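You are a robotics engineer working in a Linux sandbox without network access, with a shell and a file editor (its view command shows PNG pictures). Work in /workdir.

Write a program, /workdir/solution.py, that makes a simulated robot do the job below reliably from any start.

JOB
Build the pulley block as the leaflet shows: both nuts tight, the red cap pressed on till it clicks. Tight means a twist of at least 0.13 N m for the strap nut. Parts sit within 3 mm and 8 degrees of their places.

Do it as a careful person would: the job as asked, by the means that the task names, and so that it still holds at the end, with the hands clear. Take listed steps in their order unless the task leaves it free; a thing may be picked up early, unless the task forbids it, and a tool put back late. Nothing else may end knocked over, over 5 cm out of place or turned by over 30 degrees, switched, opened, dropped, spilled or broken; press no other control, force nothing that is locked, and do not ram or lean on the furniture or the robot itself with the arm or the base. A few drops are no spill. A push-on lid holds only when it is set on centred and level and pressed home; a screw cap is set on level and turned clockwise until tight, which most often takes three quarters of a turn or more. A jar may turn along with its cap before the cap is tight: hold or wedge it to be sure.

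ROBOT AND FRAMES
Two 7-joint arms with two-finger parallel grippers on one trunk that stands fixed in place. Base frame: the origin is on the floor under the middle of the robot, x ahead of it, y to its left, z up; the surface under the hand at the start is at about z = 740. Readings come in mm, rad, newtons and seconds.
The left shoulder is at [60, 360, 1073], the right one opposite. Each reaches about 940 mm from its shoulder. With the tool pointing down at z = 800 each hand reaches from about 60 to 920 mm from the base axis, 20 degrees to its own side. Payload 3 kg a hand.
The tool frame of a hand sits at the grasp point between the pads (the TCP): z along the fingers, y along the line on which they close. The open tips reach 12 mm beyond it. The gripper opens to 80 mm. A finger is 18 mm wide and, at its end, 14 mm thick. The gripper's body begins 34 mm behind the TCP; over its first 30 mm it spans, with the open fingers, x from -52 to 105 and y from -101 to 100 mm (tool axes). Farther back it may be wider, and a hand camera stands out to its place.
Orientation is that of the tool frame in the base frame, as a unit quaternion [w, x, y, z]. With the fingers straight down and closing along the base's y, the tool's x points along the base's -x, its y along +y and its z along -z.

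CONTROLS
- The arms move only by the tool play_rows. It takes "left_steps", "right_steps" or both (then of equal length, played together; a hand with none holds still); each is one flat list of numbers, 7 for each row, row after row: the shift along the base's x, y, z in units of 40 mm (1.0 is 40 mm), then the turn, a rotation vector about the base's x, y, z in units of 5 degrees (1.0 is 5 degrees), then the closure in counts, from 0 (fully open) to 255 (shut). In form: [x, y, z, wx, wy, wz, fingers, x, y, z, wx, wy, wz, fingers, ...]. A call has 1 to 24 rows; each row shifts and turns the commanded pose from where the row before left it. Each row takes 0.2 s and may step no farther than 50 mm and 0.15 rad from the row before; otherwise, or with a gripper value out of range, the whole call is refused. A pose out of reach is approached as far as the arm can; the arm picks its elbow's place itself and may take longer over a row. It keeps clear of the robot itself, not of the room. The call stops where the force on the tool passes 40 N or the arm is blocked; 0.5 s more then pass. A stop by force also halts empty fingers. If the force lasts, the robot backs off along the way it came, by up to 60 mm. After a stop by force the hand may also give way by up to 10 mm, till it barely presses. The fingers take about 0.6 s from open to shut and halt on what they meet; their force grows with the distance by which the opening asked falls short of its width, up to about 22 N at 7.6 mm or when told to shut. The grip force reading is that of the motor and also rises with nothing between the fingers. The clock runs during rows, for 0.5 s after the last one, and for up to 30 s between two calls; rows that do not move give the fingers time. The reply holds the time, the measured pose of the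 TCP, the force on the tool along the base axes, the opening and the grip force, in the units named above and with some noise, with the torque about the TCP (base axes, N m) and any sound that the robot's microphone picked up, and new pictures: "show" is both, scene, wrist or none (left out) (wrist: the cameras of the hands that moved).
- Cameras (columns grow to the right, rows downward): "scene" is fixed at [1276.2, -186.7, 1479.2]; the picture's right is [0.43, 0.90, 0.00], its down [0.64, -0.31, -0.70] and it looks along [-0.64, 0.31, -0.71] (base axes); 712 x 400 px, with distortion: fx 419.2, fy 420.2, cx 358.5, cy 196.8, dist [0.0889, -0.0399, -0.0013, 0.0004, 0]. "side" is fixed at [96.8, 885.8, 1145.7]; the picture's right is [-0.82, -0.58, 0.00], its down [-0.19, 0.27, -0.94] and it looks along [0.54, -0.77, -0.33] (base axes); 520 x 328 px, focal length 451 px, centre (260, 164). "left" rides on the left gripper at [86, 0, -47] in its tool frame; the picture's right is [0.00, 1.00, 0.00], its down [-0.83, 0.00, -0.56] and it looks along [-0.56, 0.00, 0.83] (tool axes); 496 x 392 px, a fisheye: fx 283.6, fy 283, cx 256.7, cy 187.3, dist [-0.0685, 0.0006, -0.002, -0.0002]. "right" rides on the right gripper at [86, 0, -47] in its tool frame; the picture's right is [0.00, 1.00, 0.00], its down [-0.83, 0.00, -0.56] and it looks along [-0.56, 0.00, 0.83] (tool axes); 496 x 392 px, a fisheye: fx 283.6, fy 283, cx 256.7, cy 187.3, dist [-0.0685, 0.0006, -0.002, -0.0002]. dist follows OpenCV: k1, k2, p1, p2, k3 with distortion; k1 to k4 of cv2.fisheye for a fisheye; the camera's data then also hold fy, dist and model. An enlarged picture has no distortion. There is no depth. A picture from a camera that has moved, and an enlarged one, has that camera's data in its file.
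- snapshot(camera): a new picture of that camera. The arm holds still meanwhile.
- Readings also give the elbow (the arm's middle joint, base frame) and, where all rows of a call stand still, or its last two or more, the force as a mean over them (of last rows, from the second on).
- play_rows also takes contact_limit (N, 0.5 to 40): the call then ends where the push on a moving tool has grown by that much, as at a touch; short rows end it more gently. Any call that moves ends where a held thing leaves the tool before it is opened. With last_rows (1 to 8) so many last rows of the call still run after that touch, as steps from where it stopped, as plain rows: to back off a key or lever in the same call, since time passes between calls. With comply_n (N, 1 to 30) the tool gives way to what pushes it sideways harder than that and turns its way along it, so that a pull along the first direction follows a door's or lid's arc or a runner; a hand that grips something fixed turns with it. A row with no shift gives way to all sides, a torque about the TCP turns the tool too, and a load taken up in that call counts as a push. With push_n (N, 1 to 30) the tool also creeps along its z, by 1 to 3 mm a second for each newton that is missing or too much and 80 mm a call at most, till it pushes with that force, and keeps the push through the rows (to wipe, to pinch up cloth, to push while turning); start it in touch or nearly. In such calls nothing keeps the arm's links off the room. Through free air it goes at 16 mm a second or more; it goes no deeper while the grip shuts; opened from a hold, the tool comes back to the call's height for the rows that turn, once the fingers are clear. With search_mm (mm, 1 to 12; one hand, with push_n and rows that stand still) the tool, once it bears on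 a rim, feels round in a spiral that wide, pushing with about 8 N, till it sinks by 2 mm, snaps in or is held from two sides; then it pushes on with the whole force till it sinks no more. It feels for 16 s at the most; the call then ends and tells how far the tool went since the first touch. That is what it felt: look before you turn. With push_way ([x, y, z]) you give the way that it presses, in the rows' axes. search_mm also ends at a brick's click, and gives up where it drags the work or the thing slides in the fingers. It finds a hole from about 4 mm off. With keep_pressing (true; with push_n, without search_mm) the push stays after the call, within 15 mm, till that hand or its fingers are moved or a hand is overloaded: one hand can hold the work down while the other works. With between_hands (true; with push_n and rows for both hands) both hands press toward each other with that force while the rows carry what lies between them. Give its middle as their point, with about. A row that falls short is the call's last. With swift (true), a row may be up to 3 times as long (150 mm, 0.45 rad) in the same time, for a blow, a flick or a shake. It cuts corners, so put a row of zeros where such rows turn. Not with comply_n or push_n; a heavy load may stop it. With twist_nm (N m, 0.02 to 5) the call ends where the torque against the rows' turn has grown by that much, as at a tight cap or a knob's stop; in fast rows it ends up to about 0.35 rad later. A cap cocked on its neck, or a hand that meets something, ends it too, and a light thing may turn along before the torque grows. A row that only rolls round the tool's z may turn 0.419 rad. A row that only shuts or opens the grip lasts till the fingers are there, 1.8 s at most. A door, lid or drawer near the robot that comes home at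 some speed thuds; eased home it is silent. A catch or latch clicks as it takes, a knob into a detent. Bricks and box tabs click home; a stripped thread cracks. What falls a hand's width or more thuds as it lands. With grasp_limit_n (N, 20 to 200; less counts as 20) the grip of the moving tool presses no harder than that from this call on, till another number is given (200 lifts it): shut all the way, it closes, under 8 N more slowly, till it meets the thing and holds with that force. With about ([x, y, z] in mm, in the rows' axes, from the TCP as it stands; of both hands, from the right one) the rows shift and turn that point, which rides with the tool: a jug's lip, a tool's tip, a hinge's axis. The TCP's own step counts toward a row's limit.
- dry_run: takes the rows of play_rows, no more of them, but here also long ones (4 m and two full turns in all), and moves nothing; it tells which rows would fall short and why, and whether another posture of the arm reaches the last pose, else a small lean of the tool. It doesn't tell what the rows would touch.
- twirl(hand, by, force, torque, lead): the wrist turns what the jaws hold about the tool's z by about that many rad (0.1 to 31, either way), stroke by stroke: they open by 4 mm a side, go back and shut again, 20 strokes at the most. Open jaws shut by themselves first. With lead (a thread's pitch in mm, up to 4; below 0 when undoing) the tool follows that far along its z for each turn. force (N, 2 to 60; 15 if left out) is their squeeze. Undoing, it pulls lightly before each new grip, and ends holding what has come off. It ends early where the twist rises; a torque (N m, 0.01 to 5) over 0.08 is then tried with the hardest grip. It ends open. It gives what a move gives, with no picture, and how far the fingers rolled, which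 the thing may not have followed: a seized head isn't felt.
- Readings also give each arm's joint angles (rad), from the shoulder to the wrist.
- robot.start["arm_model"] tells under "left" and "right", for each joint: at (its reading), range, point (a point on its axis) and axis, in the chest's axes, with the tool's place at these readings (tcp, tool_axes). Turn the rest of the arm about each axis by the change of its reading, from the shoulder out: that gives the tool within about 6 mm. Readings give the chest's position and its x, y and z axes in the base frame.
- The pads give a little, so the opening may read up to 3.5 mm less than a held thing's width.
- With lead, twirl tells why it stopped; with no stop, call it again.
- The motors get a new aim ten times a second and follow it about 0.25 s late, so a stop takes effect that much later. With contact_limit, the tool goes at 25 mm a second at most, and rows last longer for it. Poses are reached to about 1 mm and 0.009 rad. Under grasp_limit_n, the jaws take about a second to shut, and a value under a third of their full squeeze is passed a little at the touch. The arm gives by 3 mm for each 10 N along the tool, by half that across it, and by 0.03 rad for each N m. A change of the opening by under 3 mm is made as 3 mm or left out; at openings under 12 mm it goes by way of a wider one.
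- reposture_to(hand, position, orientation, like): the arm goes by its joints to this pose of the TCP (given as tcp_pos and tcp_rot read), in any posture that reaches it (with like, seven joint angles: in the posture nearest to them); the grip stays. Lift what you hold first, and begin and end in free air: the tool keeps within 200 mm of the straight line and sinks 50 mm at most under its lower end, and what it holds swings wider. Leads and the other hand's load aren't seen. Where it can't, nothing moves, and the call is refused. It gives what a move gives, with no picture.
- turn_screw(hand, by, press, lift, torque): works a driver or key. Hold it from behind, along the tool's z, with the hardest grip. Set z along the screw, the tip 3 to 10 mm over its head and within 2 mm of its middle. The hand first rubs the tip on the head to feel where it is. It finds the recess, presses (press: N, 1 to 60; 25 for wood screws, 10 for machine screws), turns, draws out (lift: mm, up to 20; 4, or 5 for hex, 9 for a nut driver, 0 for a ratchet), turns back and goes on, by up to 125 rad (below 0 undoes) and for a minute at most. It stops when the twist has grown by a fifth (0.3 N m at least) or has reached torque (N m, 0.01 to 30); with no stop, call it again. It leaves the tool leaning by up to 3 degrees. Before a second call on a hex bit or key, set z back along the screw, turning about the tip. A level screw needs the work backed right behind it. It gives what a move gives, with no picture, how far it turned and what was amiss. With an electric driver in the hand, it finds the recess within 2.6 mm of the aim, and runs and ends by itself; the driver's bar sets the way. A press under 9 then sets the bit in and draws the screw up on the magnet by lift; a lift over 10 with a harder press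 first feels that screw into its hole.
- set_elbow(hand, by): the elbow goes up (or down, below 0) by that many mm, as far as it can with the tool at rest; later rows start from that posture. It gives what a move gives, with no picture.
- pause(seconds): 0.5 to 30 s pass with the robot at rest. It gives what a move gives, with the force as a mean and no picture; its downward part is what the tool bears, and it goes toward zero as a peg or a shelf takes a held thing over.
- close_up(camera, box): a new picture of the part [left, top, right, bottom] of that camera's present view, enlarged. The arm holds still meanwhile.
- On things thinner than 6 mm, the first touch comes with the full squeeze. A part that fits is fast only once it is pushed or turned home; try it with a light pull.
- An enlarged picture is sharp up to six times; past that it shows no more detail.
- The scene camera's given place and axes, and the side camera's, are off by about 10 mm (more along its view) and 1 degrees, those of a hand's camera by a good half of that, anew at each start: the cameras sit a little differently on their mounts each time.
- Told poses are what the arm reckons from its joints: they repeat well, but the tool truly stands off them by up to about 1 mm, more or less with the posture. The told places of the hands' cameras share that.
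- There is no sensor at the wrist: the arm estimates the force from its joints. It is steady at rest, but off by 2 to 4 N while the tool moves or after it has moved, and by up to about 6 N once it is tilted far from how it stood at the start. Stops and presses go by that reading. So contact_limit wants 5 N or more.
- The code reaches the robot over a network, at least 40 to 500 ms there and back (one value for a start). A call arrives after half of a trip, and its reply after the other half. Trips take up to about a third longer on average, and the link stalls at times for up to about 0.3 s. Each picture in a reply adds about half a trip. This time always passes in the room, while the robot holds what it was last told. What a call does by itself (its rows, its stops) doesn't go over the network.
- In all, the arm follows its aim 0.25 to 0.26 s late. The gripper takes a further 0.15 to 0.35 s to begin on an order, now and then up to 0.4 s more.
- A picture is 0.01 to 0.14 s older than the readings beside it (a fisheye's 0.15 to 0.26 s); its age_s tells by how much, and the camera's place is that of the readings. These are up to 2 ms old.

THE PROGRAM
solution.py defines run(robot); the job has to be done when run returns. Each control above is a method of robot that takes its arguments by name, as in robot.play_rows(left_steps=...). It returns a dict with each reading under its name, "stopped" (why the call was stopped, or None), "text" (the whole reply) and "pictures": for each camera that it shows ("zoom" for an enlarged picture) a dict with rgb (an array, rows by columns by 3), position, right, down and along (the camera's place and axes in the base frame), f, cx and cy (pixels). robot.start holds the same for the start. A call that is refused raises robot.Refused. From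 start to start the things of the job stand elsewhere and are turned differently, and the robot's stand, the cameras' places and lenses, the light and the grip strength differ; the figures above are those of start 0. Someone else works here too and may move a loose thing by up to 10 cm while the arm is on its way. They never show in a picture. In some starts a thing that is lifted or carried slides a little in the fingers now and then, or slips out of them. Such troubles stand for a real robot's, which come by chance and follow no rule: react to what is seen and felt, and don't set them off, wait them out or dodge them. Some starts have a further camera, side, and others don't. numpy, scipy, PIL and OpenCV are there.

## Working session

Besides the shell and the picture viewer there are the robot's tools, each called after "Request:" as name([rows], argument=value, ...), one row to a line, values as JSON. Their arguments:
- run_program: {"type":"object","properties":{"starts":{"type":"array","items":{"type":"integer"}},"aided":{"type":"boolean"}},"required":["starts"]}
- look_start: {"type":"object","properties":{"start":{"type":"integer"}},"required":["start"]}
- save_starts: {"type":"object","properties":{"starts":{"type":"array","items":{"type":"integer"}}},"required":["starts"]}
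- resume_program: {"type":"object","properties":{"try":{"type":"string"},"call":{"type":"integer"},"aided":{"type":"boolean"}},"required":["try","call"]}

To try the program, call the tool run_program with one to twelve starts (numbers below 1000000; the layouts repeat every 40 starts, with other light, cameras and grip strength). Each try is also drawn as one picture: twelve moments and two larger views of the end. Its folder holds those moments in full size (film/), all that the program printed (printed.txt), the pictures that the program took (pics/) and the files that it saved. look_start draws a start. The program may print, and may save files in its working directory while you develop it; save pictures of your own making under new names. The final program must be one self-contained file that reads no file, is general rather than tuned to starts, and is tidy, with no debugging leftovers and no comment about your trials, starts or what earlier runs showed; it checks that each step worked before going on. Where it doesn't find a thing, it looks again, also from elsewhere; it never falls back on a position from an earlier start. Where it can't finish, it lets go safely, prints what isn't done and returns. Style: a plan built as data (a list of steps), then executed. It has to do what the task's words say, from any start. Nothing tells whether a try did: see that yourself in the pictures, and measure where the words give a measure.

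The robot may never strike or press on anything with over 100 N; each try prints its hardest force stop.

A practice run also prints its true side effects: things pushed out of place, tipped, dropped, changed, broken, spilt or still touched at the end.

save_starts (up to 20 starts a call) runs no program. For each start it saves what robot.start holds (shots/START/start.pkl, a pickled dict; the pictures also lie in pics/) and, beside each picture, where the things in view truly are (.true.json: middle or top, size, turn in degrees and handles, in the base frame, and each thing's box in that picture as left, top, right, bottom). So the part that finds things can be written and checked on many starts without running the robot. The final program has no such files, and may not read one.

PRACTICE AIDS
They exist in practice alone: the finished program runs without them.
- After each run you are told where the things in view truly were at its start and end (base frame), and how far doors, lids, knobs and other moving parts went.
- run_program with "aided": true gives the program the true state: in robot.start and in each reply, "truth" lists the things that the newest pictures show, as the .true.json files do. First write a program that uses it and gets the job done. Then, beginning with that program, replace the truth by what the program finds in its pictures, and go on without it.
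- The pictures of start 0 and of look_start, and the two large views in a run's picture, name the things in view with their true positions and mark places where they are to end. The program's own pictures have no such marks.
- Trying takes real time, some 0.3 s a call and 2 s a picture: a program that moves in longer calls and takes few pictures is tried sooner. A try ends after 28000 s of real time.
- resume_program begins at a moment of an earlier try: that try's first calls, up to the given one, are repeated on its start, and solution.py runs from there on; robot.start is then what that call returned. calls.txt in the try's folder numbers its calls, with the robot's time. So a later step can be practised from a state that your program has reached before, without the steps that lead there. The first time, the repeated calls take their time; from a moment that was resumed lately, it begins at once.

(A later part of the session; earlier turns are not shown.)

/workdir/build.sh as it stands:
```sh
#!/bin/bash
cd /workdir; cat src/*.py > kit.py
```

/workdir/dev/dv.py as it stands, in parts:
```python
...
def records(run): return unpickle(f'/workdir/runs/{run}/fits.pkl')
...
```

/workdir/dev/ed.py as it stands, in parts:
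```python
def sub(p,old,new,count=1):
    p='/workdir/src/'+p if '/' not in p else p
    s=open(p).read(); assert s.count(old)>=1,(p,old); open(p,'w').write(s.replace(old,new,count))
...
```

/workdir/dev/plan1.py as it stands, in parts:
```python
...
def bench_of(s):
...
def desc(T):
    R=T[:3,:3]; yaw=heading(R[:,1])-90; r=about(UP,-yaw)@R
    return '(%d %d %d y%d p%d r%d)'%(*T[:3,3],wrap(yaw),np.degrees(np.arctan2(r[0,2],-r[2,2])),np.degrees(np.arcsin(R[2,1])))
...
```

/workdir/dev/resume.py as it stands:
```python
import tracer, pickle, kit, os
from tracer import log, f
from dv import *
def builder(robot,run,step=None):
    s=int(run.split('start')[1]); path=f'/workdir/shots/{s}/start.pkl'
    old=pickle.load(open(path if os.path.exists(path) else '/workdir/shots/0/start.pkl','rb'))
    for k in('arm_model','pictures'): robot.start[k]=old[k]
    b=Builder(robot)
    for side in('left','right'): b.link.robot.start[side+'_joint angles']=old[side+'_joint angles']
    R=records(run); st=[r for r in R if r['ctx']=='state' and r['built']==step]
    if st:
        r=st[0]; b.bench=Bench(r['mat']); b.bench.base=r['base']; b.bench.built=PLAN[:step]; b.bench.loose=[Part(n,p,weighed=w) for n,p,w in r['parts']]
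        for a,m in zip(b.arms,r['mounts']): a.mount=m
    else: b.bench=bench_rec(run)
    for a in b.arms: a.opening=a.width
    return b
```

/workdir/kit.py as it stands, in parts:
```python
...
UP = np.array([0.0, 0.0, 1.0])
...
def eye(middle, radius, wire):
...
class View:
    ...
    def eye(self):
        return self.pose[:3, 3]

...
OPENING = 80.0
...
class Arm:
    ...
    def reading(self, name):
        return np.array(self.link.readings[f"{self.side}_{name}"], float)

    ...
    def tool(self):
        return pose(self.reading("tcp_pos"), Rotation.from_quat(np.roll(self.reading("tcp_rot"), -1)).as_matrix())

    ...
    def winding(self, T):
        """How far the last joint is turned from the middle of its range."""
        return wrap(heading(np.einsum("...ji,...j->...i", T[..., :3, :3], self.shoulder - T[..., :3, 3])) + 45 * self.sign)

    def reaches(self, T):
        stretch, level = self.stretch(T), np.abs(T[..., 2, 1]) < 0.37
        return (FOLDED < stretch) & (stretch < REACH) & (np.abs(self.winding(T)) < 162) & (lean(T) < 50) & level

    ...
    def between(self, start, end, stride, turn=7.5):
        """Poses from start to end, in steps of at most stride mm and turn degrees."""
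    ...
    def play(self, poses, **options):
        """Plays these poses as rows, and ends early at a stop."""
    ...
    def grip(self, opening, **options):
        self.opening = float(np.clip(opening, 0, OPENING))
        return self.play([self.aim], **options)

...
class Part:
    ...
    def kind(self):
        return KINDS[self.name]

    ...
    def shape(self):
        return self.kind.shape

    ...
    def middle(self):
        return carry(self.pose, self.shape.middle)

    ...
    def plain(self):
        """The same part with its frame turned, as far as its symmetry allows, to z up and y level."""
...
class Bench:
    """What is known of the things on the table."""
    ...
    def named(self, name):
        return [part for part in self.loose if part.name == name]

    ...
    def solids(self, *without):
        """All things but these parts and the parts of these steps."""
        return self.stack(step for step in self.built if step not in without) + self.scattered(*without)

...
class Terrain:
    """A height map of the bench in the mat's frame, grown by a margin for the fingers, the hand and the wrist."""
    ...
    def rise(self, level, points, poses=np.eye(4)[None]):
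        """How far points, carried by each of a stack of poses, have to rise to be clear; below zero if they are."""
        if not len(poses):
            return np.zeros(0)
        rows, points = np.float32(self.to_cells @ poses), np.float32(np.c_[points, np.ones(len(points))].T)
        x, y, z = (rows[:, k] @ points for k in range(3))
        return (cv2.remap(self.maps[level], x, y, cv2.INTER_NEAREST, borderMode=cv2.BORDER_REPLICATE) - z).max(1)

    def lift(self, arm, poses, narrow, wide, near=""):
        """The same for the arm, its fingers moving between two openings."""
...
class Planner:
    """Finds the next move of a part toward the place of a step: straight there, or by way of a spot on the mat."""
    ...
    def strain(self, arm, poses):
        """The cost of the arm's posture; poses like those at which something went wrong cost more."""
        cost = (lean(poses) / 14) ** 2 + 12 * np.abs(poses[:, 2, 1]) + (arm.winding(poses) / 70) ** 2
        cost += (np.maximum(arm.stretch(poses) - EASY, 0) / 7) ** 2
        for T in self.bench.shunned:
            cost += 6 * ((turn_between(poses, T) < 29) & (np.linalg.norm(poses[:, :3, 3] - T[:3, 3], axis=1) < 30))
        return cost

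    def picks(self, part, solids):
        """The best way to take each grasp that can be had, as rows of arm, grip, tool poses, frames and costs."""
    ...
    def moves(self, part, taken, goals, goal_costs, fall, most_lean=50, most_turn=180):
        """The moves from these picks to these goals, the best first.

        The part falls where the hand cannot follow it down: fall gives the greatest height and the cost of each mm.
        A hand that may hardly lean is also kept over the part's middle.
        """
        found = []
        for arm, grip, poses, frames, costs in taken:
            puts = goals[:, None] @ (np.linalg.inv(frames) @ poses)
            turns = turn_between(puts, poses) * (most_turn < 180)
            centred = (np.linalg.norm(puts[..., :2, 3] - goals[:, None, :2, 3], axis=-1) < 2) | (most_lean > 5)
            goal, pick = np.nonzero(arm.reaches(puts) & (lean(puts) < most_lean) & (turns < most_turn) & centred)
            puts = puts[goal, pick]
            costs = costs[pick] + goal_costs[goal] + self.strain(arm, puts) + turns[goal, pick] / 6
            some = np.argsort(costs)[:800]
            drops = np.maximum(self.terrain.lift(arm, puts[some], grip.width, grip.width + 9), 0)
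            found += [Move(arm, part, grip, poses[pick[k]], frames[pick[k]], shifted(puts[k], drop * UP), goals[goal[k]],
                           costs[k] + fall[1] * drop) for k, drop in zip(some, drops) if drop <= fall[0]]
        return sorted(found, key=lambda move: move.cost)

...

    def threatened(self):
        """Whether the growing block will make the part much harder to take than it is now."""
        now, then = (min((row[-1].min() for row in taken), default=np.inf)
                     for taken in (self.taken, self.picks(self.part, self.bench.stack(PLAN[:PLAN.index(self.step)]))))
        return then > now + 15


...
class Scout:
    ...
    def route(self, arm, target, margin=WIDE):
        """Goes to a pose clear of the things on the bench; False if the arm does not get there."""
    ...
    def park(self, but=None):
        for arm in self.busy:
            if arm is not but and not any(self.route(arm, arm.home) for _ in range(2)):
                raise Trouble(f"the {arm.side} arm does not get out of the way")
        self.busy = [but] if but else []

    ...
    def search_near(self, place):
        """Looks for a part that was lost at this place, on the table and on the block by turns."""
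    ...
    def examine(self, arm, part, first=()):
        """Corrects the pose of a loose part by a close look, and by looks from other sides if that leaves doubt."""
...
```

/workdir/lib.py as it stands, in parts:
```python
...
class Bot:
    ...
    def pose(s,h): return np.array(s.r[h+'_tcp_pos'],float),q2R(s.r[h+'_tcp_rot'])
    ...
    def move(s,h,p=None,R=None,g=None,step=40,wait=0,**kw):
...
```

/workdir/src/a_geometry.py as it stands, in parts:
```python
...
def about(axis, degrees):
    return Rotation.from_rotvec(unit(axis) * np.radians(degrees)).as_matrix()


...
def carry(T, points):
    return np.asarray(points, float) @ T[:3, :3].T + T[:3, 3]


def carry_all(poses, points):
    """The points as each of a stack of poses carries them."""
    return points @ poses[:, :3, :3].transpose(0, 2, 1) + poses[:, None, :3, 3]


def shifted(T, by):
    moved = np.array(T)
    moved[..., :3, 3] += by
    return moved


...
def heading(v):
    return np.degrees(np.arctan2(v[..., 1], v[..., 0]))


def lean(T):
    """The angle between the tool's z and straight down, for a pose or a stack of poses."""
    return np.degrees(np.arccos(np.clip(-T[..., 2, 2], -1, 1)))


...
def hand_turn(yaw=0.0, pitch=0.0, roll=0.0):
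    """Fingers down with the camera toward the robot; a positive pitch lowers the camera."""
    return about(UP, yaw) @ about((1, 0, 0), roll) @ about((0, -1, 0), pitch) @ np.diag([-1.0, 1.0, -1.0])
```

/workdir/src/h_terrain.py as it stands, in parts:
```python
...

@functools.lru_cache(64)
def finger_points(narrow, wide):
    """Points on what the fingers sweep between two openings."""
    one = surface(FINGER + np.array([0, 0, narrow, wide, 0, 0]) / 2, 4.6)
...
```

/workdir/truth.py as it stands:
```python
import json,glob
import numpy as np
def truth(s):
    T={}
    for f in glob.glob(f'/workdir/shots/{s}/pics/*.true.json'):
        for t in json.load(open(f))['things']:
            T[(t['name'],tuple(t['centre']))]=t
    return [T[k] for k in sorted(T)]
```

```bash
cd /workdir && cat > /tmp/s.py <<'E'
import glob,re,collections
C=collections.defaultdict(list)
for f in sorted(glob.glob('/workdir/runs/0[23][07]_start*/trace.txt')):
    if '020' in f: continue
    name=None;n=0
    for l in open(f):
        if ' take ' in l: name=re.search(r'take (\D+?) [lr] \(',l).group(1); n=0
        if 'fit pins' in l: n+=1
        if ' bring ' in l: C[name].append(n if 'True' in l else -n)
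for k,v in C.items(): print(k,sorted(collections.Counter(v).items()))
E
python3 /tmp/s.py
cat > solution.py <<'E'
import sys; sys.path[:0]=['/workdir','/workdir/dev']
from resume import *
def run(robot):
    b=builder(robot,'030_start50',15); bench=b.bench; arm=b.arms[0]; b.busy=[arm]
    strap=bench.named('strap')[0]; strap.pose=[r for r in records('030_start50') if r['ctx']=='examine' and r['shape']=='strap'][-1]['pose']
    w=bench.named('washer')[0]; w.pose=pose((596,156,749))
    def look(tag):
        b.examine(arm,strap); print(tag,f(strap.middle),'yaw %.1f'%heading(strap.pose[:3,0]))
    look('start')
    for mode,shift in (('push',(20,0,0)),('hold',(0,30,0))):
        top=pose(strap.middle+14*UP,hand_turn(-179 if abs(arm.winding(pose(strap.middle,hand_turn(-179))))<160 else 150,0))
        T=Terrain(bench,bench.solids(strap),strap)
        cands=np.array([pose(strap.middle+2*UP,hand_turn(y,p))@pose((0,0,-12)) for y in range(0,360,15) for p in (0,-12,12)])
        ok=arm.reaches(cands)&(T.lift(arm,cands,0,0)<0)&(T.lift(arm,shifted(cands,shift),0,0)<0)
        print('options',ok.sum()); top=min(cands[ok],key=lambda T:lean(T)+abs(arm.winding(T))/30)
        arm.grip(0); b.route(arm,shifted(top,20*UP),CLOSE); print('F free',arm.reading('force'))
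        arm.move(shifted(top,-3*UP),stride=2,contact_limit=7); print('touch',f(arm.tool[:3,3]),f(top[:3,3]),arm.reading('force'))
        rows=arm.between(arm.aim,shifted(arm.aim,shift),3)
        r=arm.play(rows,push_n=6) if mode=='push' else arm.play(rows)
        print(mode,r['stopped'],f(arm.tool[:3,3]),arm.reading('force')); arm.aim=arm.tool
        strap.pose=shifted(strap.pose,shift)
        try: look(mode)
        except Lost: print('lost'); b.search_near(strap.middle); strap=bench.named('strap')[0]; look('found')
E
```

```text
bush [(-1, 10), (1, 59)]
sheave [(-3, 1), (1, 49), (2, 7), (3, 3)]
spacer [(1, 75), (2, 1)]
cheek [(0, 1), (1, 57)]
small eye [(1, 19)]
large eye [(1, 17), (2, 2)]
strap [(1, 18)]
nut [(-3, 2), (1, 29), (2, 5), (3, 1)]
washer [(1, 17)]
cap [(-1, 1), (0, 1), (1, 15), (2, 1)]
```

Request:
resume_program(try="030_start50", call=477)

```text
start 50: the program crashed; ended at 893 s after 2 calls; force stops 0; side effects: none; picture: runs/031_start50/film.png
truly, at the start (base frame, mm): bronze bush middle [689.0, 213.0, 756.0], turned -159.0 degrees; white sheave middle [775.0, 338.0, 756.0], turned 33.0 degrees; black spacer middle [593.0, 474.0, 747.0], turned 85.0 degrees; black spacer middle [641.0, 304.0, 756.0], turned 33.0 degrees; teak cheek middle [610.0, -168.0, 760.0], turned -90.0 degrees; bronze bush middle [557.0, 11.0, 756.0], turned 0.0 degrees; white sheave middle [656.0, 497.0, 747.0], turned 62.0 degrees; small becket eye middle [632.0, 144.0, 755.0], turned 5.0 degrees; large head eye middle [832.0, -57.0, 755.0], turned 4.0 degrees; teak cheek middle [715.0, -168.0, 760.0], turned -90.0 degrees; bronze bush middle [808.0, 261.0, 756.0], turned -180.0 degrees; white sheave middle [758.0, 453.0, 755.0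], turned 141.0 degrees; black spacer middle [852.0, 432.0, 756.0], turned -98.0 degrees; black spacer middle [681.0, 396.0, 756.0], turned -81.0 degrees; teak cheek middle [820.0, -168.0, 760.0], turned -90.0 degrees; steel strap middle [825.0, 100.0, 759.0], turned -90.0 degrees
truly, at the end (base frame, mm): bronze bush middle [715.0, 100.0, 811.0], turned 144.0 degrees; white sheave middle [715.0, 101.0, 767.0], turned 14.0 degrees; black spacer middle [714.0, 144.0, 811.0], turned 85.0 degrees; black spacer middle [715.0, 56.0, 767.0], turned 2.0 degrees; teak cheek middle [715.0, 101.0, 778.0], turned -90.0 degrees; bronze bush middle [715.0, 100.0, 767.0], turned -20.0 degrees; white sheave middle [714.0, 100.0, 789.0], turned 47.0 degrees; small becket eye middle [715.0, 160.0, 789.0], turned 90.0 degrees; large head eye middle [716.0, 35.0, 789.0], turned -88.0 degrees; teak cheek middle [715.0, 101.0, 800.0], turned -90.0 degrees; bronze bush middle [715.0, 100.0, 789.0], turned 170.0 degrees; white sheave middle [715.0, 101.0, 811.0], turned 166.0 degrees; black spacer middle [714.0, 56.0, 811.0], turned -143.0 degrees; black spacer middle [715.0, 144.0, 767.0], turned -91.0 degrees; teak cheek middle [715.0, 100.0, 822.0], turned -90.0 degrees; steel strap middle [797.0, 97.0, 751.0], turned -92.0 degrees
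start [796.9 97.5 751.1] yaw 88.2
options 0
Traceback (most recent call last):
  File "solution.py", line 15, in run
    print('options',ok.sum()); top=min(cands[ok],key=lambda T:lean(T)+abs(arm.winding(T))/30)
                                   ~~~^^^^^^^^^^^^^^^^^^^^^^^^^^^^^^^^^^^^^^^^^^^^^^^^^^^^^^^
ValueError: min() iterable argument is empty
```

```bash
cd /workdir && cat dev/plan1.py | head -40; cat > /tmp/l.py <<'E'
from plan1 import *
import collections
print(collections.Counter(tuple(np.round(bench_of(s).mat[:2,3]/5)*5) for s in range(40)))
print([round(heading(bench_of(s).mat[:3,0])) for s in range(40)])
E
./py /tmp/l.py; grep -h "LOST in check_hold" -B1 runs/02[5-9]_start*/trace.txt runs/030_start*/trace.txt | grep -c LOST; for f in runs/02[5-7]_start*/trace.txt runs/030_start*/trace.txt; do awk -v f=$(basename $(dirname $f)) '/ take /{n=$4" "$5; t=$2} / base /{bx=substr($4,2);by=$5} /LOST in check_hold/{x=substr($6,2); printf "%s %s dt=%.0f d=%.0f z=%s\n", f,n,$2-t,sqrt((x-bx)^2+($7-by)^2),$8}' $f; done | column -c 200
```

```text
from dv import *
import sys,time
from truth import truth
NAME={'bronze bush':'bush','black spacer':'spacer','white sheave':'sheave','teak cheek':'cheek','steel strap':'strap','small becket eye':'small eye','large head eye':'large eye'}
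class R: start=pickle.load(open('/workdir/shots/0/start.pkl','rb'))
link=Link(R); arms=[Arm(link,s) for s in('left','right')]
def bench_of(s):
    T=truth(s); st=[x for x in T if 'strap' in x['name']][0]['centre']
    b=Bench(pose((st[0]-110,st[1],749)))
    try: old=[Part(n,p) for n,p in pickle.load(open(f'/workdir/dev/lay_{s}.pkl','rb'))[1]]
    except FileNotFoundError: old=[]
    for x in T:
        if x['name'] not in NAME: continue
        n=NAME[x['name']]; t=min(x['tilt'],180-x['tilt']); c=np.array(x['centre'])+[0,0,.5]
        near=[p for p in old if p.name==n and np.linalg.norm(p.middle-c)<6]
        if near and (t>3 or 'eye' in n): Rm=near[0].pose[:3,:3]
        elif n=='sheave': Rm=about(UP,90)@about((0,1,0),t)
        else: Rm=about(UP,x['yaw'])@about((0,1,0),t)
        p=Part(n,pose(c-Rm@KINDS[n].shape.middle,Rm))
        if n not in('cheek','strap'): sk=carry(p.pose,p.shape.skin); p.pose[2,3]-=(sk[:,2]-b.floor(sk)).min()
        b.loose.append(p.plain())
    b.loose+=[p for p in old if p.name in('nut','cap','washer')]
    return b
def desc(T):
    R=T[:3,:3]; yaw=heading(R[:,1])-90; r=about(UP,-yaw)@R
    return '(%d %d %d y%d p%d r%d)'%(*T[:3,3],wrap(yaw),np.degrees(np.arctan2(r[0,2],-r[2,2])),np.degrees(np.arcsin(R[2,1])))
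def text(m): return '%s %s %s->%s drop %.0f cost %.0f%s'%(m.part.name,m.arm.side[0],desc(m.pick),desc(m.put),(m.put@inverse(m.pick)@m.frame)[2,3]-m.goal[2,3],m.cost,('' if m.final else ' RELAY')+(' grip w%.0f c%.0f a%.0f'%(m.grip.width,m.grip.cost,m.grip.aside) if m.grip.cost>4.5 else '')+' sh %.1f st %.0f'%(purchase(m.grip,(inverse(m.pick)@m.frame)[None])[0],m.arm.stretch(m.pick)))
if __name__=='__main__':
  verbose='-v' in sys.argv
  for s in map(int,[a for a in sys.argv[1:] if a!='-v']):
    b=bench_of(s); t=time.time(); notes=[]
    for part in list(b.loose):
        if np.linalg.norm(part.middle-b.mat[:3,3])<170:
            pl=Planner(arms,b,part,[x for x in PLAN if x.name==part.name][-1])
            if pl.threatened():
                m=pl.relay()
                if verbose or not m or part.name!='strap' or m.cost>52: notes.append('STAGE '+(text(m) if m else 'NONE '+part.name))
                if m: b.loose.remove(part); b.loose.append(m.outcome())
    for step in PLAN:
        for k in range(4):
Counter({(np.float64(665.0), np.float64(0.0)): 6, (np.float64(715.0), np.float64(50.0)): 5, (np.float64(665.0), np.float64(-50.0)): 4, (np.float64(715.0), np.float64(100.0)): 3, (np.float64(615.0), np.float64(0.0)): 3, (np.float64(615.0), np.float64(50.0)): 3, (np.float64(665.0), np.float64(100.0)): 3, (np.float64(715.0), np.float64(0.0)): 2, (np.float64(715.0), np.float64(-50.0)): 2, (np.float64(615.0), np.float64(100.0)): 2, (np.float64(665.0), np.float64(50.0)): 2, (np.float64(565.0), np.float64(100.0)): 1, (np.float64(765.0), np.float64(100.0)): 1, (np.float64(565.0), np.float64(0.0)): 1, (np.float64(615.0), np.float64(-50.0)): 1, (np.float64(565.0), np.float64(-50.0)): 1})
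[0, 0, 0, 0, 0, 0, 0, 0, 0, 0, 0, 0, 0, 0, 0, 0, 0, 0, 0, 0, 0, 0, 0, 0, 0, 0, 0, 0, 0, 0, 0, 0, 0, 0, 0, 0, 0, 0, 0, 0]
20bash: column: command not found
```

```bash
cd /workdir && cat > dev/slips.sh <<'E'
for r in "$@"; do for f in runs/${r}_start*/trace.txt; do awk -v f=$(basename $(dirname $f)) '/ take /{n=$4; t=$2} / base /{bx=substr($4,2);by=$5} /LOST in check_hold/{x=substr($6,2); printf "%s %s dt=%.0f d=%.0f z=%s | ", f,n,$2-t,sqrt((x-bx)^2+($7-by)^2),$8}' $f; done; done; echo
E
bash dev/slips.sh 025 026 027 030; ls -d runs/02[5-7]_* runs/030* | wc -l
cat > dev/shadow.py <<'E'
from plan1 import *
def fallen(bx,by,k,n,rng):
    """random resting poses of step k's part near the block"""
    step=PLAN[k]; kind=KINDS[step.name]; b=Bench(pose((bx,by,749))); b.built=PLAN[:k]; T=Terrain(b,b.solids(),margin=(-1.5,0)); out=[]
    while len(out)<n:
        a=rng.uniform(0,360); d=rng.uniform(35,135); c=b.mat[:3,3]+about(UP,a)@[d,0,0]
        tilt=rng.choice(kind.rests) if kind.round and step.name!='sheave' else kind.rests[0]
        yaw=rng.normal(90,30) if kind.flat else rng.uniform(0,360)
        R=about(UP,yaw)@about((0,1,0),tilt); P=pose([*(c-R@kind.shape.middle)[:2],749-(kind.shape.skin@R[2]).min()],R)
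        sk=carry(P,kind.shape.skin); sk[:,2]=751
        if T.rise('fingers',sk)[0]<0: out.append(Part(step.name,P).plain())
    return b,step,out
if __name__=='__main__':
  rng=np.random.default_rng(0)
  for k in (0,2,4,7,8,9,10,11,14,15,17,18,19):
    row=[]
    for bx,by in ((565,0),(615,50),(665,0),(715,50),(765,100)):
        b,step,parts=fallen(bx,by,k,16,rng); bad=0
        for p in parts:
            b.loose=[p]; bad+=not Planner(arms,b,p,step).taken
        row.append(bad)
    print(k,step.name,row,flush=True)
E
time ./py dev/shadow.py
```

```text
025_start2 large dt=2 d=127 z=786] | 025_start6 spacer dt=5 d=75 z=878] | 025_start9 small dt=4 d=171 z=860] | 025_start9 cheek dt=2 d=247 z=793] | 027_start32 bush dt=3 d=716 z=892] | 027_start32 sheave dt=2 d=208 z=800] | 027_start32 sheave dt=2 d=211 z=793] | 027_start4 spacer dt=3 d=100 z=876] | 027_start6 strap dt=2 d=183 z=789] | 027_start9 strap dt=1 d=90 z=807] | 027_start9 strap dt=1 d=91 z=827] | 030_start43 sheave dt=3 d=221 z=795] | 030_start46 small dt=2 d=111 z=828] | 030_start46 large dt=2 d=93 z=833] | 030_start46 cheek dt=2 d=163 z=846] | 030_start50 strap dt=7 d=1 z=856] | 030_start53 washer dt=1 d=159 z=804] | 030_start54 cheek dt=2 d=165 z=841] | 030_start56 cheek dt=2 d=263 z=798] | 030_start76 small dt=2 d=73 z=864] | 
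30
0 bush [0, 0, 0, 0, 0]
2 spacer [0, 0, 0, 0, 0]
4 cheek [1, 1, 4, 5, 2]
7 small eye [0, 0, 0, 0, 1]
8 large eye [0, 0, 0, 0, 2]
9 cheek [2, 2, 1, 6, 4]
10 bush [0, 0, 0, 0, 0]
11 sheave [0, 0, 0, 0, 3]
14 cheek [5, 8, 5, 6, 8]
15 strap [2, 4, 0, 2, 6]
17 nut [0, 0, 0, 1, 5]
18 washer [2, 0, 5, 1, 3]
19 cap [0, 0, 0, 1, 3]
real	1m53.462s
user	3m18.036s
sys	0m25.697s
```

```bash
cd /workdir && cat dev/ed.py && cat > /tmp/e.py <<'E'
from ed import *
sub('i_planning','''            drops = np.maximum(self.terrain.lift(arm, puts[some], grip.width, grip.width + 9), 0)''',
'''            drops = np.maximum(self.terrain.lift(arm, puts[some], grip.width + 5, grip.width + 9), 0)''')
sub('i_planning','''    def threatened(self):''','''    def drag(self):
        """An arm, the pose in which one of its open fingers bears on the part, and the shift that frees the part."""
        part, terrain = self.part, Terrain(self.bench, self.bench.solids(self.part), self.part)
        skin = carry(part.pose, part.shape.skin)
        spots = [[*carry(part.pose, (x, 0, 0))[:2], skin[:, 2].max()] for x in ((0, -25, 25) if part.kind.flat else (0,))]
        tools = np.array([pose(spot, hand_turn(yaw, pitch)) @ pose((-9 * np.sign(pitch), y, -12)) for spot, yaw, pitch, y
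                          in itertools.product(spots, range(0, 360, 15), range(-36, 37, 12), (-47, 47))])
        for length, way in itertools.product((20, 40, 60, 90, 120), range(0, 360, 30)):
            shifts = np.arange(0, length + 1, 5)[:, None] * (self.bench.mat[:3, :3] @ about(UP, way)[:, 0])
            if terrain.rise("fingers", (skin + shifts[1:, None]).reshape(-1, 3)) > 3:
                continue
            found = []
            for arm in self.arms:
                poses = tools[arm.reaches(tools) & arm.reaches(shifted(tools, shifts[-1]))]
                for shift in shifts[::2]:
                    poses = poses[terrain.lift(arm, shifted(poses, shift), OPENING, OPENING) < -1]
                found += [(cost, arm, T, shifts[-1]) for cost, T in zip(self.strain(arm, poses), poses)]
            if found and self.picks(replace(part, pose=shifted(part.pose, shifts[-2])), self.solids):
                return min(found, key=lambda item: item[0])[1:]
        return None

    def threatened(self):''')
E
./py /tmp/e.py && ./build.sh && cat > /tmp/t.py <<'E'
from shadow import *
rng=np.random.default_rng(0)
for k in (4,8,11,14,15,17,18):
    row=[]
    for bx,by in ((565,0),(665,0),(715,50),(765,100)):
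        b,step,parts=fallen(bx,by,k,16,rng); bad=0; fixed=[]; left=[]
        for p in parts:
            b.loose=[p]; pl=Planner(arms,b,p,step)
            if not pl.taken:
                t=time.time(); d=pl.drag()
                if d: fixed.append('%d/%.0fs'%(np.linalg.norm(d[2]),time.time()-t))
                else: left.append('(%d %d y%d t%d)'%(*(p.middle-b.mat[:3,3])[:2],heading(p.pose[:3,0]),p.tilt))
        print(k,step.name,bx,'fixed',*fixed,'left',*left,flush=True)
E
time ./py /tmp/t.py
```

```text
def sub(p,old,new,count=1):
    p='/workdir/src/'+p if '/' not in p else p
    s=open(p).read(); assert s.count(old)>=1,(p,old); open(p,'w').write(s.replace(old,new,count))
def between(p,a,b,new):
    """replace from marker a up to (not including) marker b"""
    p='/workdir/src/'+p if '/' not in p else p
    s=open(p).read(); i=s.index(a); j=s.index(b,i+1) if b else len(s); open(p,'w').write(s[:i]+new+s[j:])Traceback (most recent call last):
  File "/tmp/e.py", line 2, in <module>
    sub('i_planning','''            drops = np.maximum(self.terrain.lift(arm, puts[some], grip.width, grip.width + 9), 0)''',
    ~~~^^^^^^^^^^^^^^^^^^^^^^^^^^^^^^^^^^^^^^^^^^^^^^^^^^^^^^^^^^^^^^^^^^^^^^^^^^^^^^^^^^^^^^^^^^^^^^^^^^^^^^^^^^^^^^^^^^^^^^
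    '''            drops = np.maximum(self.terrain.lift(arm, puts[some], grip.width + 5, grip.width + 9), 0)''')
    ^^^^^^^^^^^^^^^^^^^^^^^^^^^^^^^^^^^^^^^^^^^^^^^^^^^^^^^^^^^^^^^^^^^^^^^^^^^^^^^^^^^^^^^^^^^^^^^^^^^^^^^^^^^^
  File "/workdir/dev/ed.py", line 3, in sub
    s=open(p).read(); assert s.count(old)>=1,(p,old); open(p,'w').write(s.replace(old,new,count))
      ~~~~^^^
FileNotFoundError: [Errno 2] No such file or directory: '/workdir/src/i_planning'
Traceback (most recent call last):
  File "/tmp/t.py", line 11, in <module>
    both(r[1],KINDS[r[0]],r[2],occluder([(MAT,r[3])]),str(s))
    ~~~~^^^^^^^^^^^^^^^^^^^^^^^^^^^^^^^^^^^^^^^^^^^^^^^^^^^^^
  File "/tmp/t.py", line 6, in both
    la,lb=a.lead(b,g),b.lead(a,g); w=a if la>lb else b
          ^^^^^^
AttributeError: 'Fit' object has no attribute 'lead'

real	0m0.687s
user	0m0.831s
sys	0m0.056s
```

```bash
cd /workdir && sed -i "s/'i_planning'/'i_planning.py'/" /tmp/e.py && ./py /tmp/e.py && ./build.sh; cat > /tmp/t.py <<'E'
from shadow import *
rng=np.random.default_rng(0)
for k in (4,8,11,14,15,17,18):
    row=[]
    for bx,by in ((565,0),(665,0),(715,50),(765,100)):
        b,step,parts=fallen(bx,by,k,16,rng); bad=0; fixed=[]; left=[]
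        for p in parts:
            b.loose=[p]; pl=Planner(arms,b,p,step)
            if not pl.taken:
                t=time.time(); d=pl.drag()
                if d: fixed.append('%d/%.0fs'%(np.linalg.norm(d[2]),time.time()-t))
                else: left.append('(%d %d y%d t%d)'%(*(p.middle-b.mat[:3,3])[:2],heading(p.pose[:3,0]),p.tilt))
        if fixed or left: print(k,step.name,bx,'fixed',*fixed,'left',*left,flush=True)
E
time ./py /tmp/t.py
```

```text
4 cheek 665 fixed 20/0s 40/3s 20/1s left
4 cheek 715 fixed 20/1s 20/1s 20/1s left
4 cheek 765 fixed 20/1s left (95 -40 y62 t0) (116 -52 y113 t0) (113 7 y90 t0)
8 large eye 765 fixed left (96 -81 y-153 t1)
11 sheave 765 fixed 40/0s left
14 cheek 565 fixed 40/3s 20/0s 40/2s left (110 42 y97 t0) (60 -99 y43 t0)
14 cheek 665 fixed 20/1s 20/1s 40/2s 40/2s 20/0s 20/1s left (101 -11 y82 t0)
14 cheek 715 fixed 20/1s 40/1s 20/0s 20/1s left (113 -35 y53 t0) (109 10 y101 t0) (111 2 y61 t0)
14 cheek 765 fixed 20/1s 20/1s left (92 38 y113 t0)
15 strap 565 fixed 20/6s 20/1s 20/1s left
15 strap 665 fixed 20/6s left
15 strap 715 fixed 20/0s 20/4s 20/0s 20/5s left
15 strap 765 fixed 20/3s 20/4s 20/3s left (65 -23 y78 t0) (71 -23 y87 t0)
17 nut 765 fixed 40/0s left (82 -1 y34 t89)
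18 washer 565 fixed 20/0s left
18 washer 665 fixed 20/0s left (59 22 y0 t0)
18 washer 715 fixed 20/0s 20/0s 20/0s 20/0s 20/0s 20/0s 20/0s left (54 -41 y0 t0) (81 -29 y0 t0) (73 1 y0 t0) (60 16 y0 t0)
18 washer 765 fixed 20/0s left (43 69 y0 t0) (53 14 y0 t0) (102 -3 y0 t0) (29 -99 y0 t0) (58 -73 y0 t0) (89 -47 y0 t0)
real	1m59.545s
user	3m29.017s
sys	0m26.656s
```

```bash
cd /workdir && cat > solution.py <<'E'
import sys; sys.path[:0]=['/workdir','/workdir/dev']
from resume import *
from plan1 import desc
def run(robot):
    b=builder(robot,'030_start50',15); bench=b.bench; arm=b.arms[0]; b.busy=[arm]
    strap=bench.named('strap')[0]; strap.pose=[r for r in records('030_start50') if r['ctx']=='examine' and r['shape']=='strap'][-1]['pose']
    w=bench.named('washer')[0]; w.pose=pose((596,156,749))
    def look(tag,part):
        try: b.examine(arm,part)
        except Lost: print('lost'); b.search_near(part.middle); part=bench.named(part.name)[0]; b.examine(arm,part)
        print(tag,f(part.middle),'yaw %.1f'%heading(part.pose[:3,0])); return part
    for name,mode in (('strap','push'),('strap','hold'),('washer','push'),('washer','hold')):
        part=look('start',bench.named(name)[0])
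        found=Planner(b.arms,bench,part,PLAN[15]).drag()
        if not found: print('none'); continue
        arm,top,shift=found; print(arm.side,desc(top),f(shift))
        b.park(but=arm); arm.grip(80); b.route(arm,shifted(top,20*UP),CLOSE); print('F free',arm.reading('force'))
        arm.move(shifted(top,-3*UP),stride=2,contact_limit=7); print('touch',f(arm.tool[:3,3]),f(top[:3,3]),arm.reading('force'))
        rows=arm.between(arm.aim,shifted(arm.aim,shift),3)
        r=arm.play(rows,push_n=6) if mode=='push' else arm.play(rows)
        print(mode,r['stopped'],f(arm.tool[:3,3]),arm.reading('force')); arm.aim=arm.tool
        part.pose=shifted(part.pose,shift); look(mode,part)
E
```

```text
(no output)
```

Request:
resume_program(try="030_start50", call=477)

```text
start 50: the program ran to its end; ended at 967 s after 29 calls; force stops 0; side effects: none; picture: runs/032_start50/film.png
truly, at the start (base frame, mm): bronze bush middle [689.0, 213.0, 756.0], turned -159.0 degrees; white sheave middle [775.0, 338.0, 756.0], turned 33.0 degrees; black spacer middle [593.0, 474.0, 747.0], turned 85.0 degrees; black spacer middle [641.0, 304.0, 756.0], turned 33.0 degrees; teak cheek middle [610.0, -168.0, 760.0], turned -90.0 degrees; bronze bush middle [557.0, 11.0, 756.0], turned 0.0 degrees; white sheave middle [656.0, 497.0, 747.0], turned 62.0 degrees; small becket eye middle [632.0, 144.0, 755.0], turned 5.0 degrees; large head eye middle [832.0, -57.0, 755.0], turned 4.0 degrees; teak cheek middle [715.0, -168.0, 760.0], turned -90.0 degrees; bronze bush middle [808.0, 261.0, 756.0], turned -180.0 degrees; white sheave middle [758.0, 453.0, 755.0], turned 141.0 degrees; black spacer middle [852.0, 432.0, 756.0], turned -98.0 degrees; black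 spacer middle [681.0, 396.0, 756.0], turned -81.0 degrees; teak cheek middle [820.0, -168.0, 760.0], turned -90.0 degrees; steel strap middle [825.0, 100.0, 759.0], turned -90.0 degrees
truly, at the end (base frame, mm): bronze bush middle [715.0, 100.0, 811.0], turned 144.0 degrees; white sheave middle [715.0, 101.0, 767.0], turned 14.0 degrees; black spacer middle [715.0, 144.0, 811.0], turned 85.0 degrees; teak cheek middle [715.0, 101.0, 778.0], turned -90.0 degrees; white sheave middle [714.0, 100.0, 789.0], turned 47.0 degrees; small becket eye middle [715.0, 160.0, 789.0], turned 90.0 degrees; large head eye middle [716.0, 35.0, 789.0], turned -88.0 degrees; teak cheek middle [715.0, 101.0, 800.0], turned -90.0 degrees; white sheave middle [715.0, 101.0, 811.0], turned 166.0 degrees; black spacer middle [714.0, 56.0, 811.0], turned -143.0 degrees; teak cheek middle [715.0, 100.0, 822.0], turned -90.0 degrees; steel strap middle [797.0, 97.0, 751.0], turned -92.0 degrees; axle washer middle [596.0, 159.0, 751.0], turned -23.0 degrees; strap nut middle [659.0, 106.0, 757.0], turned 14.0 degrees; strap nut middle [616.0, 38.0, 757.0], turned 53.0 degrees; red axle cap middle [768.0, -99.0, 756.0], turned 176.0 degrees
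start [796.9 97.5 751.0] yaw 88.2
none
start [796.8 97.6 751.0] yaw 88.2
none
start [594.5 159.6 751.0] yaw 0.0
right (547 159 764 y90 p0 r0) [20.0 0.1 0.0]
F free [-0.5  0.7  0.8]
touch [546.9 159.5 764.9] [547.5 159.6 764.5] [0.2 0.1 6.7]
push None [567.3 159.2 765.2] [-0.3  1.6  6. ]
push [596.3 159.1 751.0] yaw 0.0
start [596.2 159.0 751.1] yaw 0.0
right (549 158 764 y90 p0 r0) [20.0 0.1 0.0]
F free [-0.5  0.7  1.1]
touch [549.6 159.2 765.0] [549.2 159.0 764.6] [-1.3  1.6  0.9]
hold None [569.4 159.1 764.7] [-0.4  1.   0.6]
lost
hold [596.6 159.0 751.1] yaw 0.0
```

```bash
cd /workdir && cat > /tmp/e.py <<'E'
from ed import *
between('i_planning.py','    def drag(self):','    def threatened(self):','''    def shove(self):
        """An arm, a pose with one of its open fingers behind the part, and the shift that frees the part; or None."""
        part, shape = self.part, self.part.shape
        terrain, skin = Terrain(self.bench, self.bench.solids(part), part), carry(part.pose, shape.skin) - part.middle
        core = carry(part.pose, shape.middle + (shape.skin - shape.middle) * (1 - [4, 4, 0] / (shape.high - shape.middle)))
        tools = np.array([pose(part.middle + skin[:, 2].min() * UP, hand_turn(yaw, pitch)) @ pose((0, y, -12))
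                          for yaw, pitch, y in itertools.product(range(0, 360, 15), range(-24, 25, 12), (-47, 47))])
        for length, turn in itertools.product((20, 40, 60, 90), range(0, 360, 30)):
            way, across, _ = about(UP, heading(part.pose[:3, 1]) + turn).T
            shifts, found = np.arange(0, length + 6, 5)[:, None] * way, []
            if terrain.rise("fingers", core, shifted([np.eye(4)] * len(shifts), shifts)).max() > 3:
                continue
            starts = shifted(tools, ((skin[np.abs(skin @ across) < 11] @ way).min() - 14) * way)
            for arm in self.arms:
                poses = starts[arm.reaches(starts) & arm.reaches(shifted(starts, shifts[-1]))]
                for shift in shifts:
                    rise = np.maximum(terrain.lift(arm, shifted(poses, shift), OPENING, OPENING), 0)
                    poses = shifted(poses, rise[:, None] * UP)
                    poses = poses[carry_all(poses, FINGERTIPS)[..., 2].min(1) < part.middle[2] - 0.5]
                found += [(cost, arm, T, shifts[-1]) for cost, T in zip(self.strain(arm, poses), poses)]
            if found and self.picks(replace(part, pose=shifted(part.pose, shifts[-3])), self.solids):
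                return min(found, key=lambda item: item[0])[1:]
        return None

''')
sub('h_terrain.py','''

@functools.lru_cache(64)''','''FINGERTIPS = np.array([[-9.0, 0, 12], [9, 0, 12]])


@functools.lru_cache(64)''')
E
./py /tmp/e.py && ./build.sh; sed -n 14,22p src/h_terrain.py; sed -i 's/pl.drag()/pl.shove()/' /tmp/t.py; time ./py /tmp/t.py
```

```text
    covered = ((ahead > boxes[:, 0::2]) & (ahead < boxes[:, 1::2])).all(2).any(1)
    return np.vstack(points)[~covered].astype(np.float32)


BODY_POINTS = np.vstack([surface(BODY[:-1], 8.1), surface(BODY[-1:], 19)])
FINGERTIPS = np.array([[-9.0, 0, 12], [9, 0, 12]])


@functools.lru_cache(64)
4 cheek 665 fixed 24/0s 45/1s 25/0s left
4 cheek 715 fixed 45/0s 25/0s 25/0s left
4 cheek 765 fixed 25/0s left (95 -40 y62 t0) (116 -52 y113 t0) (113 7 y90 t0)
8 large eye 765 fixed left (96 -81 y-153 t1)
11 sheave 765 fixed left (103 -63 y0 t0)
14 cheek 565 fixed 45/2s 44/2s left (-66 -104 y132 t0) (110 42 y97 t0) (60 -99 y43 t0)
14 cheek 665 fixed 25/0s 45/1s 45/2s 44/1s 24/0s 25/1s left (101 -11 y82 t0)
14 cheek 715 fixed 25/0s 45/1s 25/0s 24/0s left (113 -35 y53 t0) (109 10 y101 t0) (111 2 y61 t0)
14 cheek 765 fixed 25/0s 25/2s left (92 38 y113 t0)
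15 strap 565 fixed 25/1s 25/1s 25/0s left
15 strap 665 fixed 25/2s left
15 strap 715 fixed 24/0s 45/1s 25/1s left (56 31 y91 t0)
15 strap 765 fixed 65/3s 45/5s 45/3s left (65 -23 y78 t0) (71 -23 y87 t0)
17 nut 765 fixed left (82 -1 y34 t89) (80 -63 y180 t180)
18 washer 565 fixed left (39 -77 y0 t0)
18 washer 665 fixed left (59 22 y0 t0) (35 -93 y0 t0)
18 washer 715 fixed 25/0s 25/0s 25/0s 25/0s left (48 -70 y0 t0) (54 -41 y0 t0) (69 -54 y0 t0) (75 -45 y0 t0) (81 -29 y0 t0) (73 1 y0 t0) (60 16 y0 t0)
18 washer 765 fixed 25/0s left (43 69 y0 t0) (53 14 y0 t0) (102 -3 y0 t0) (29 -99 y0 t0) (58 -73 y0 t0) (89 -47 y0 t0)
real	1m30.260s
user	2m37.690s
sys	0m20.190s
```

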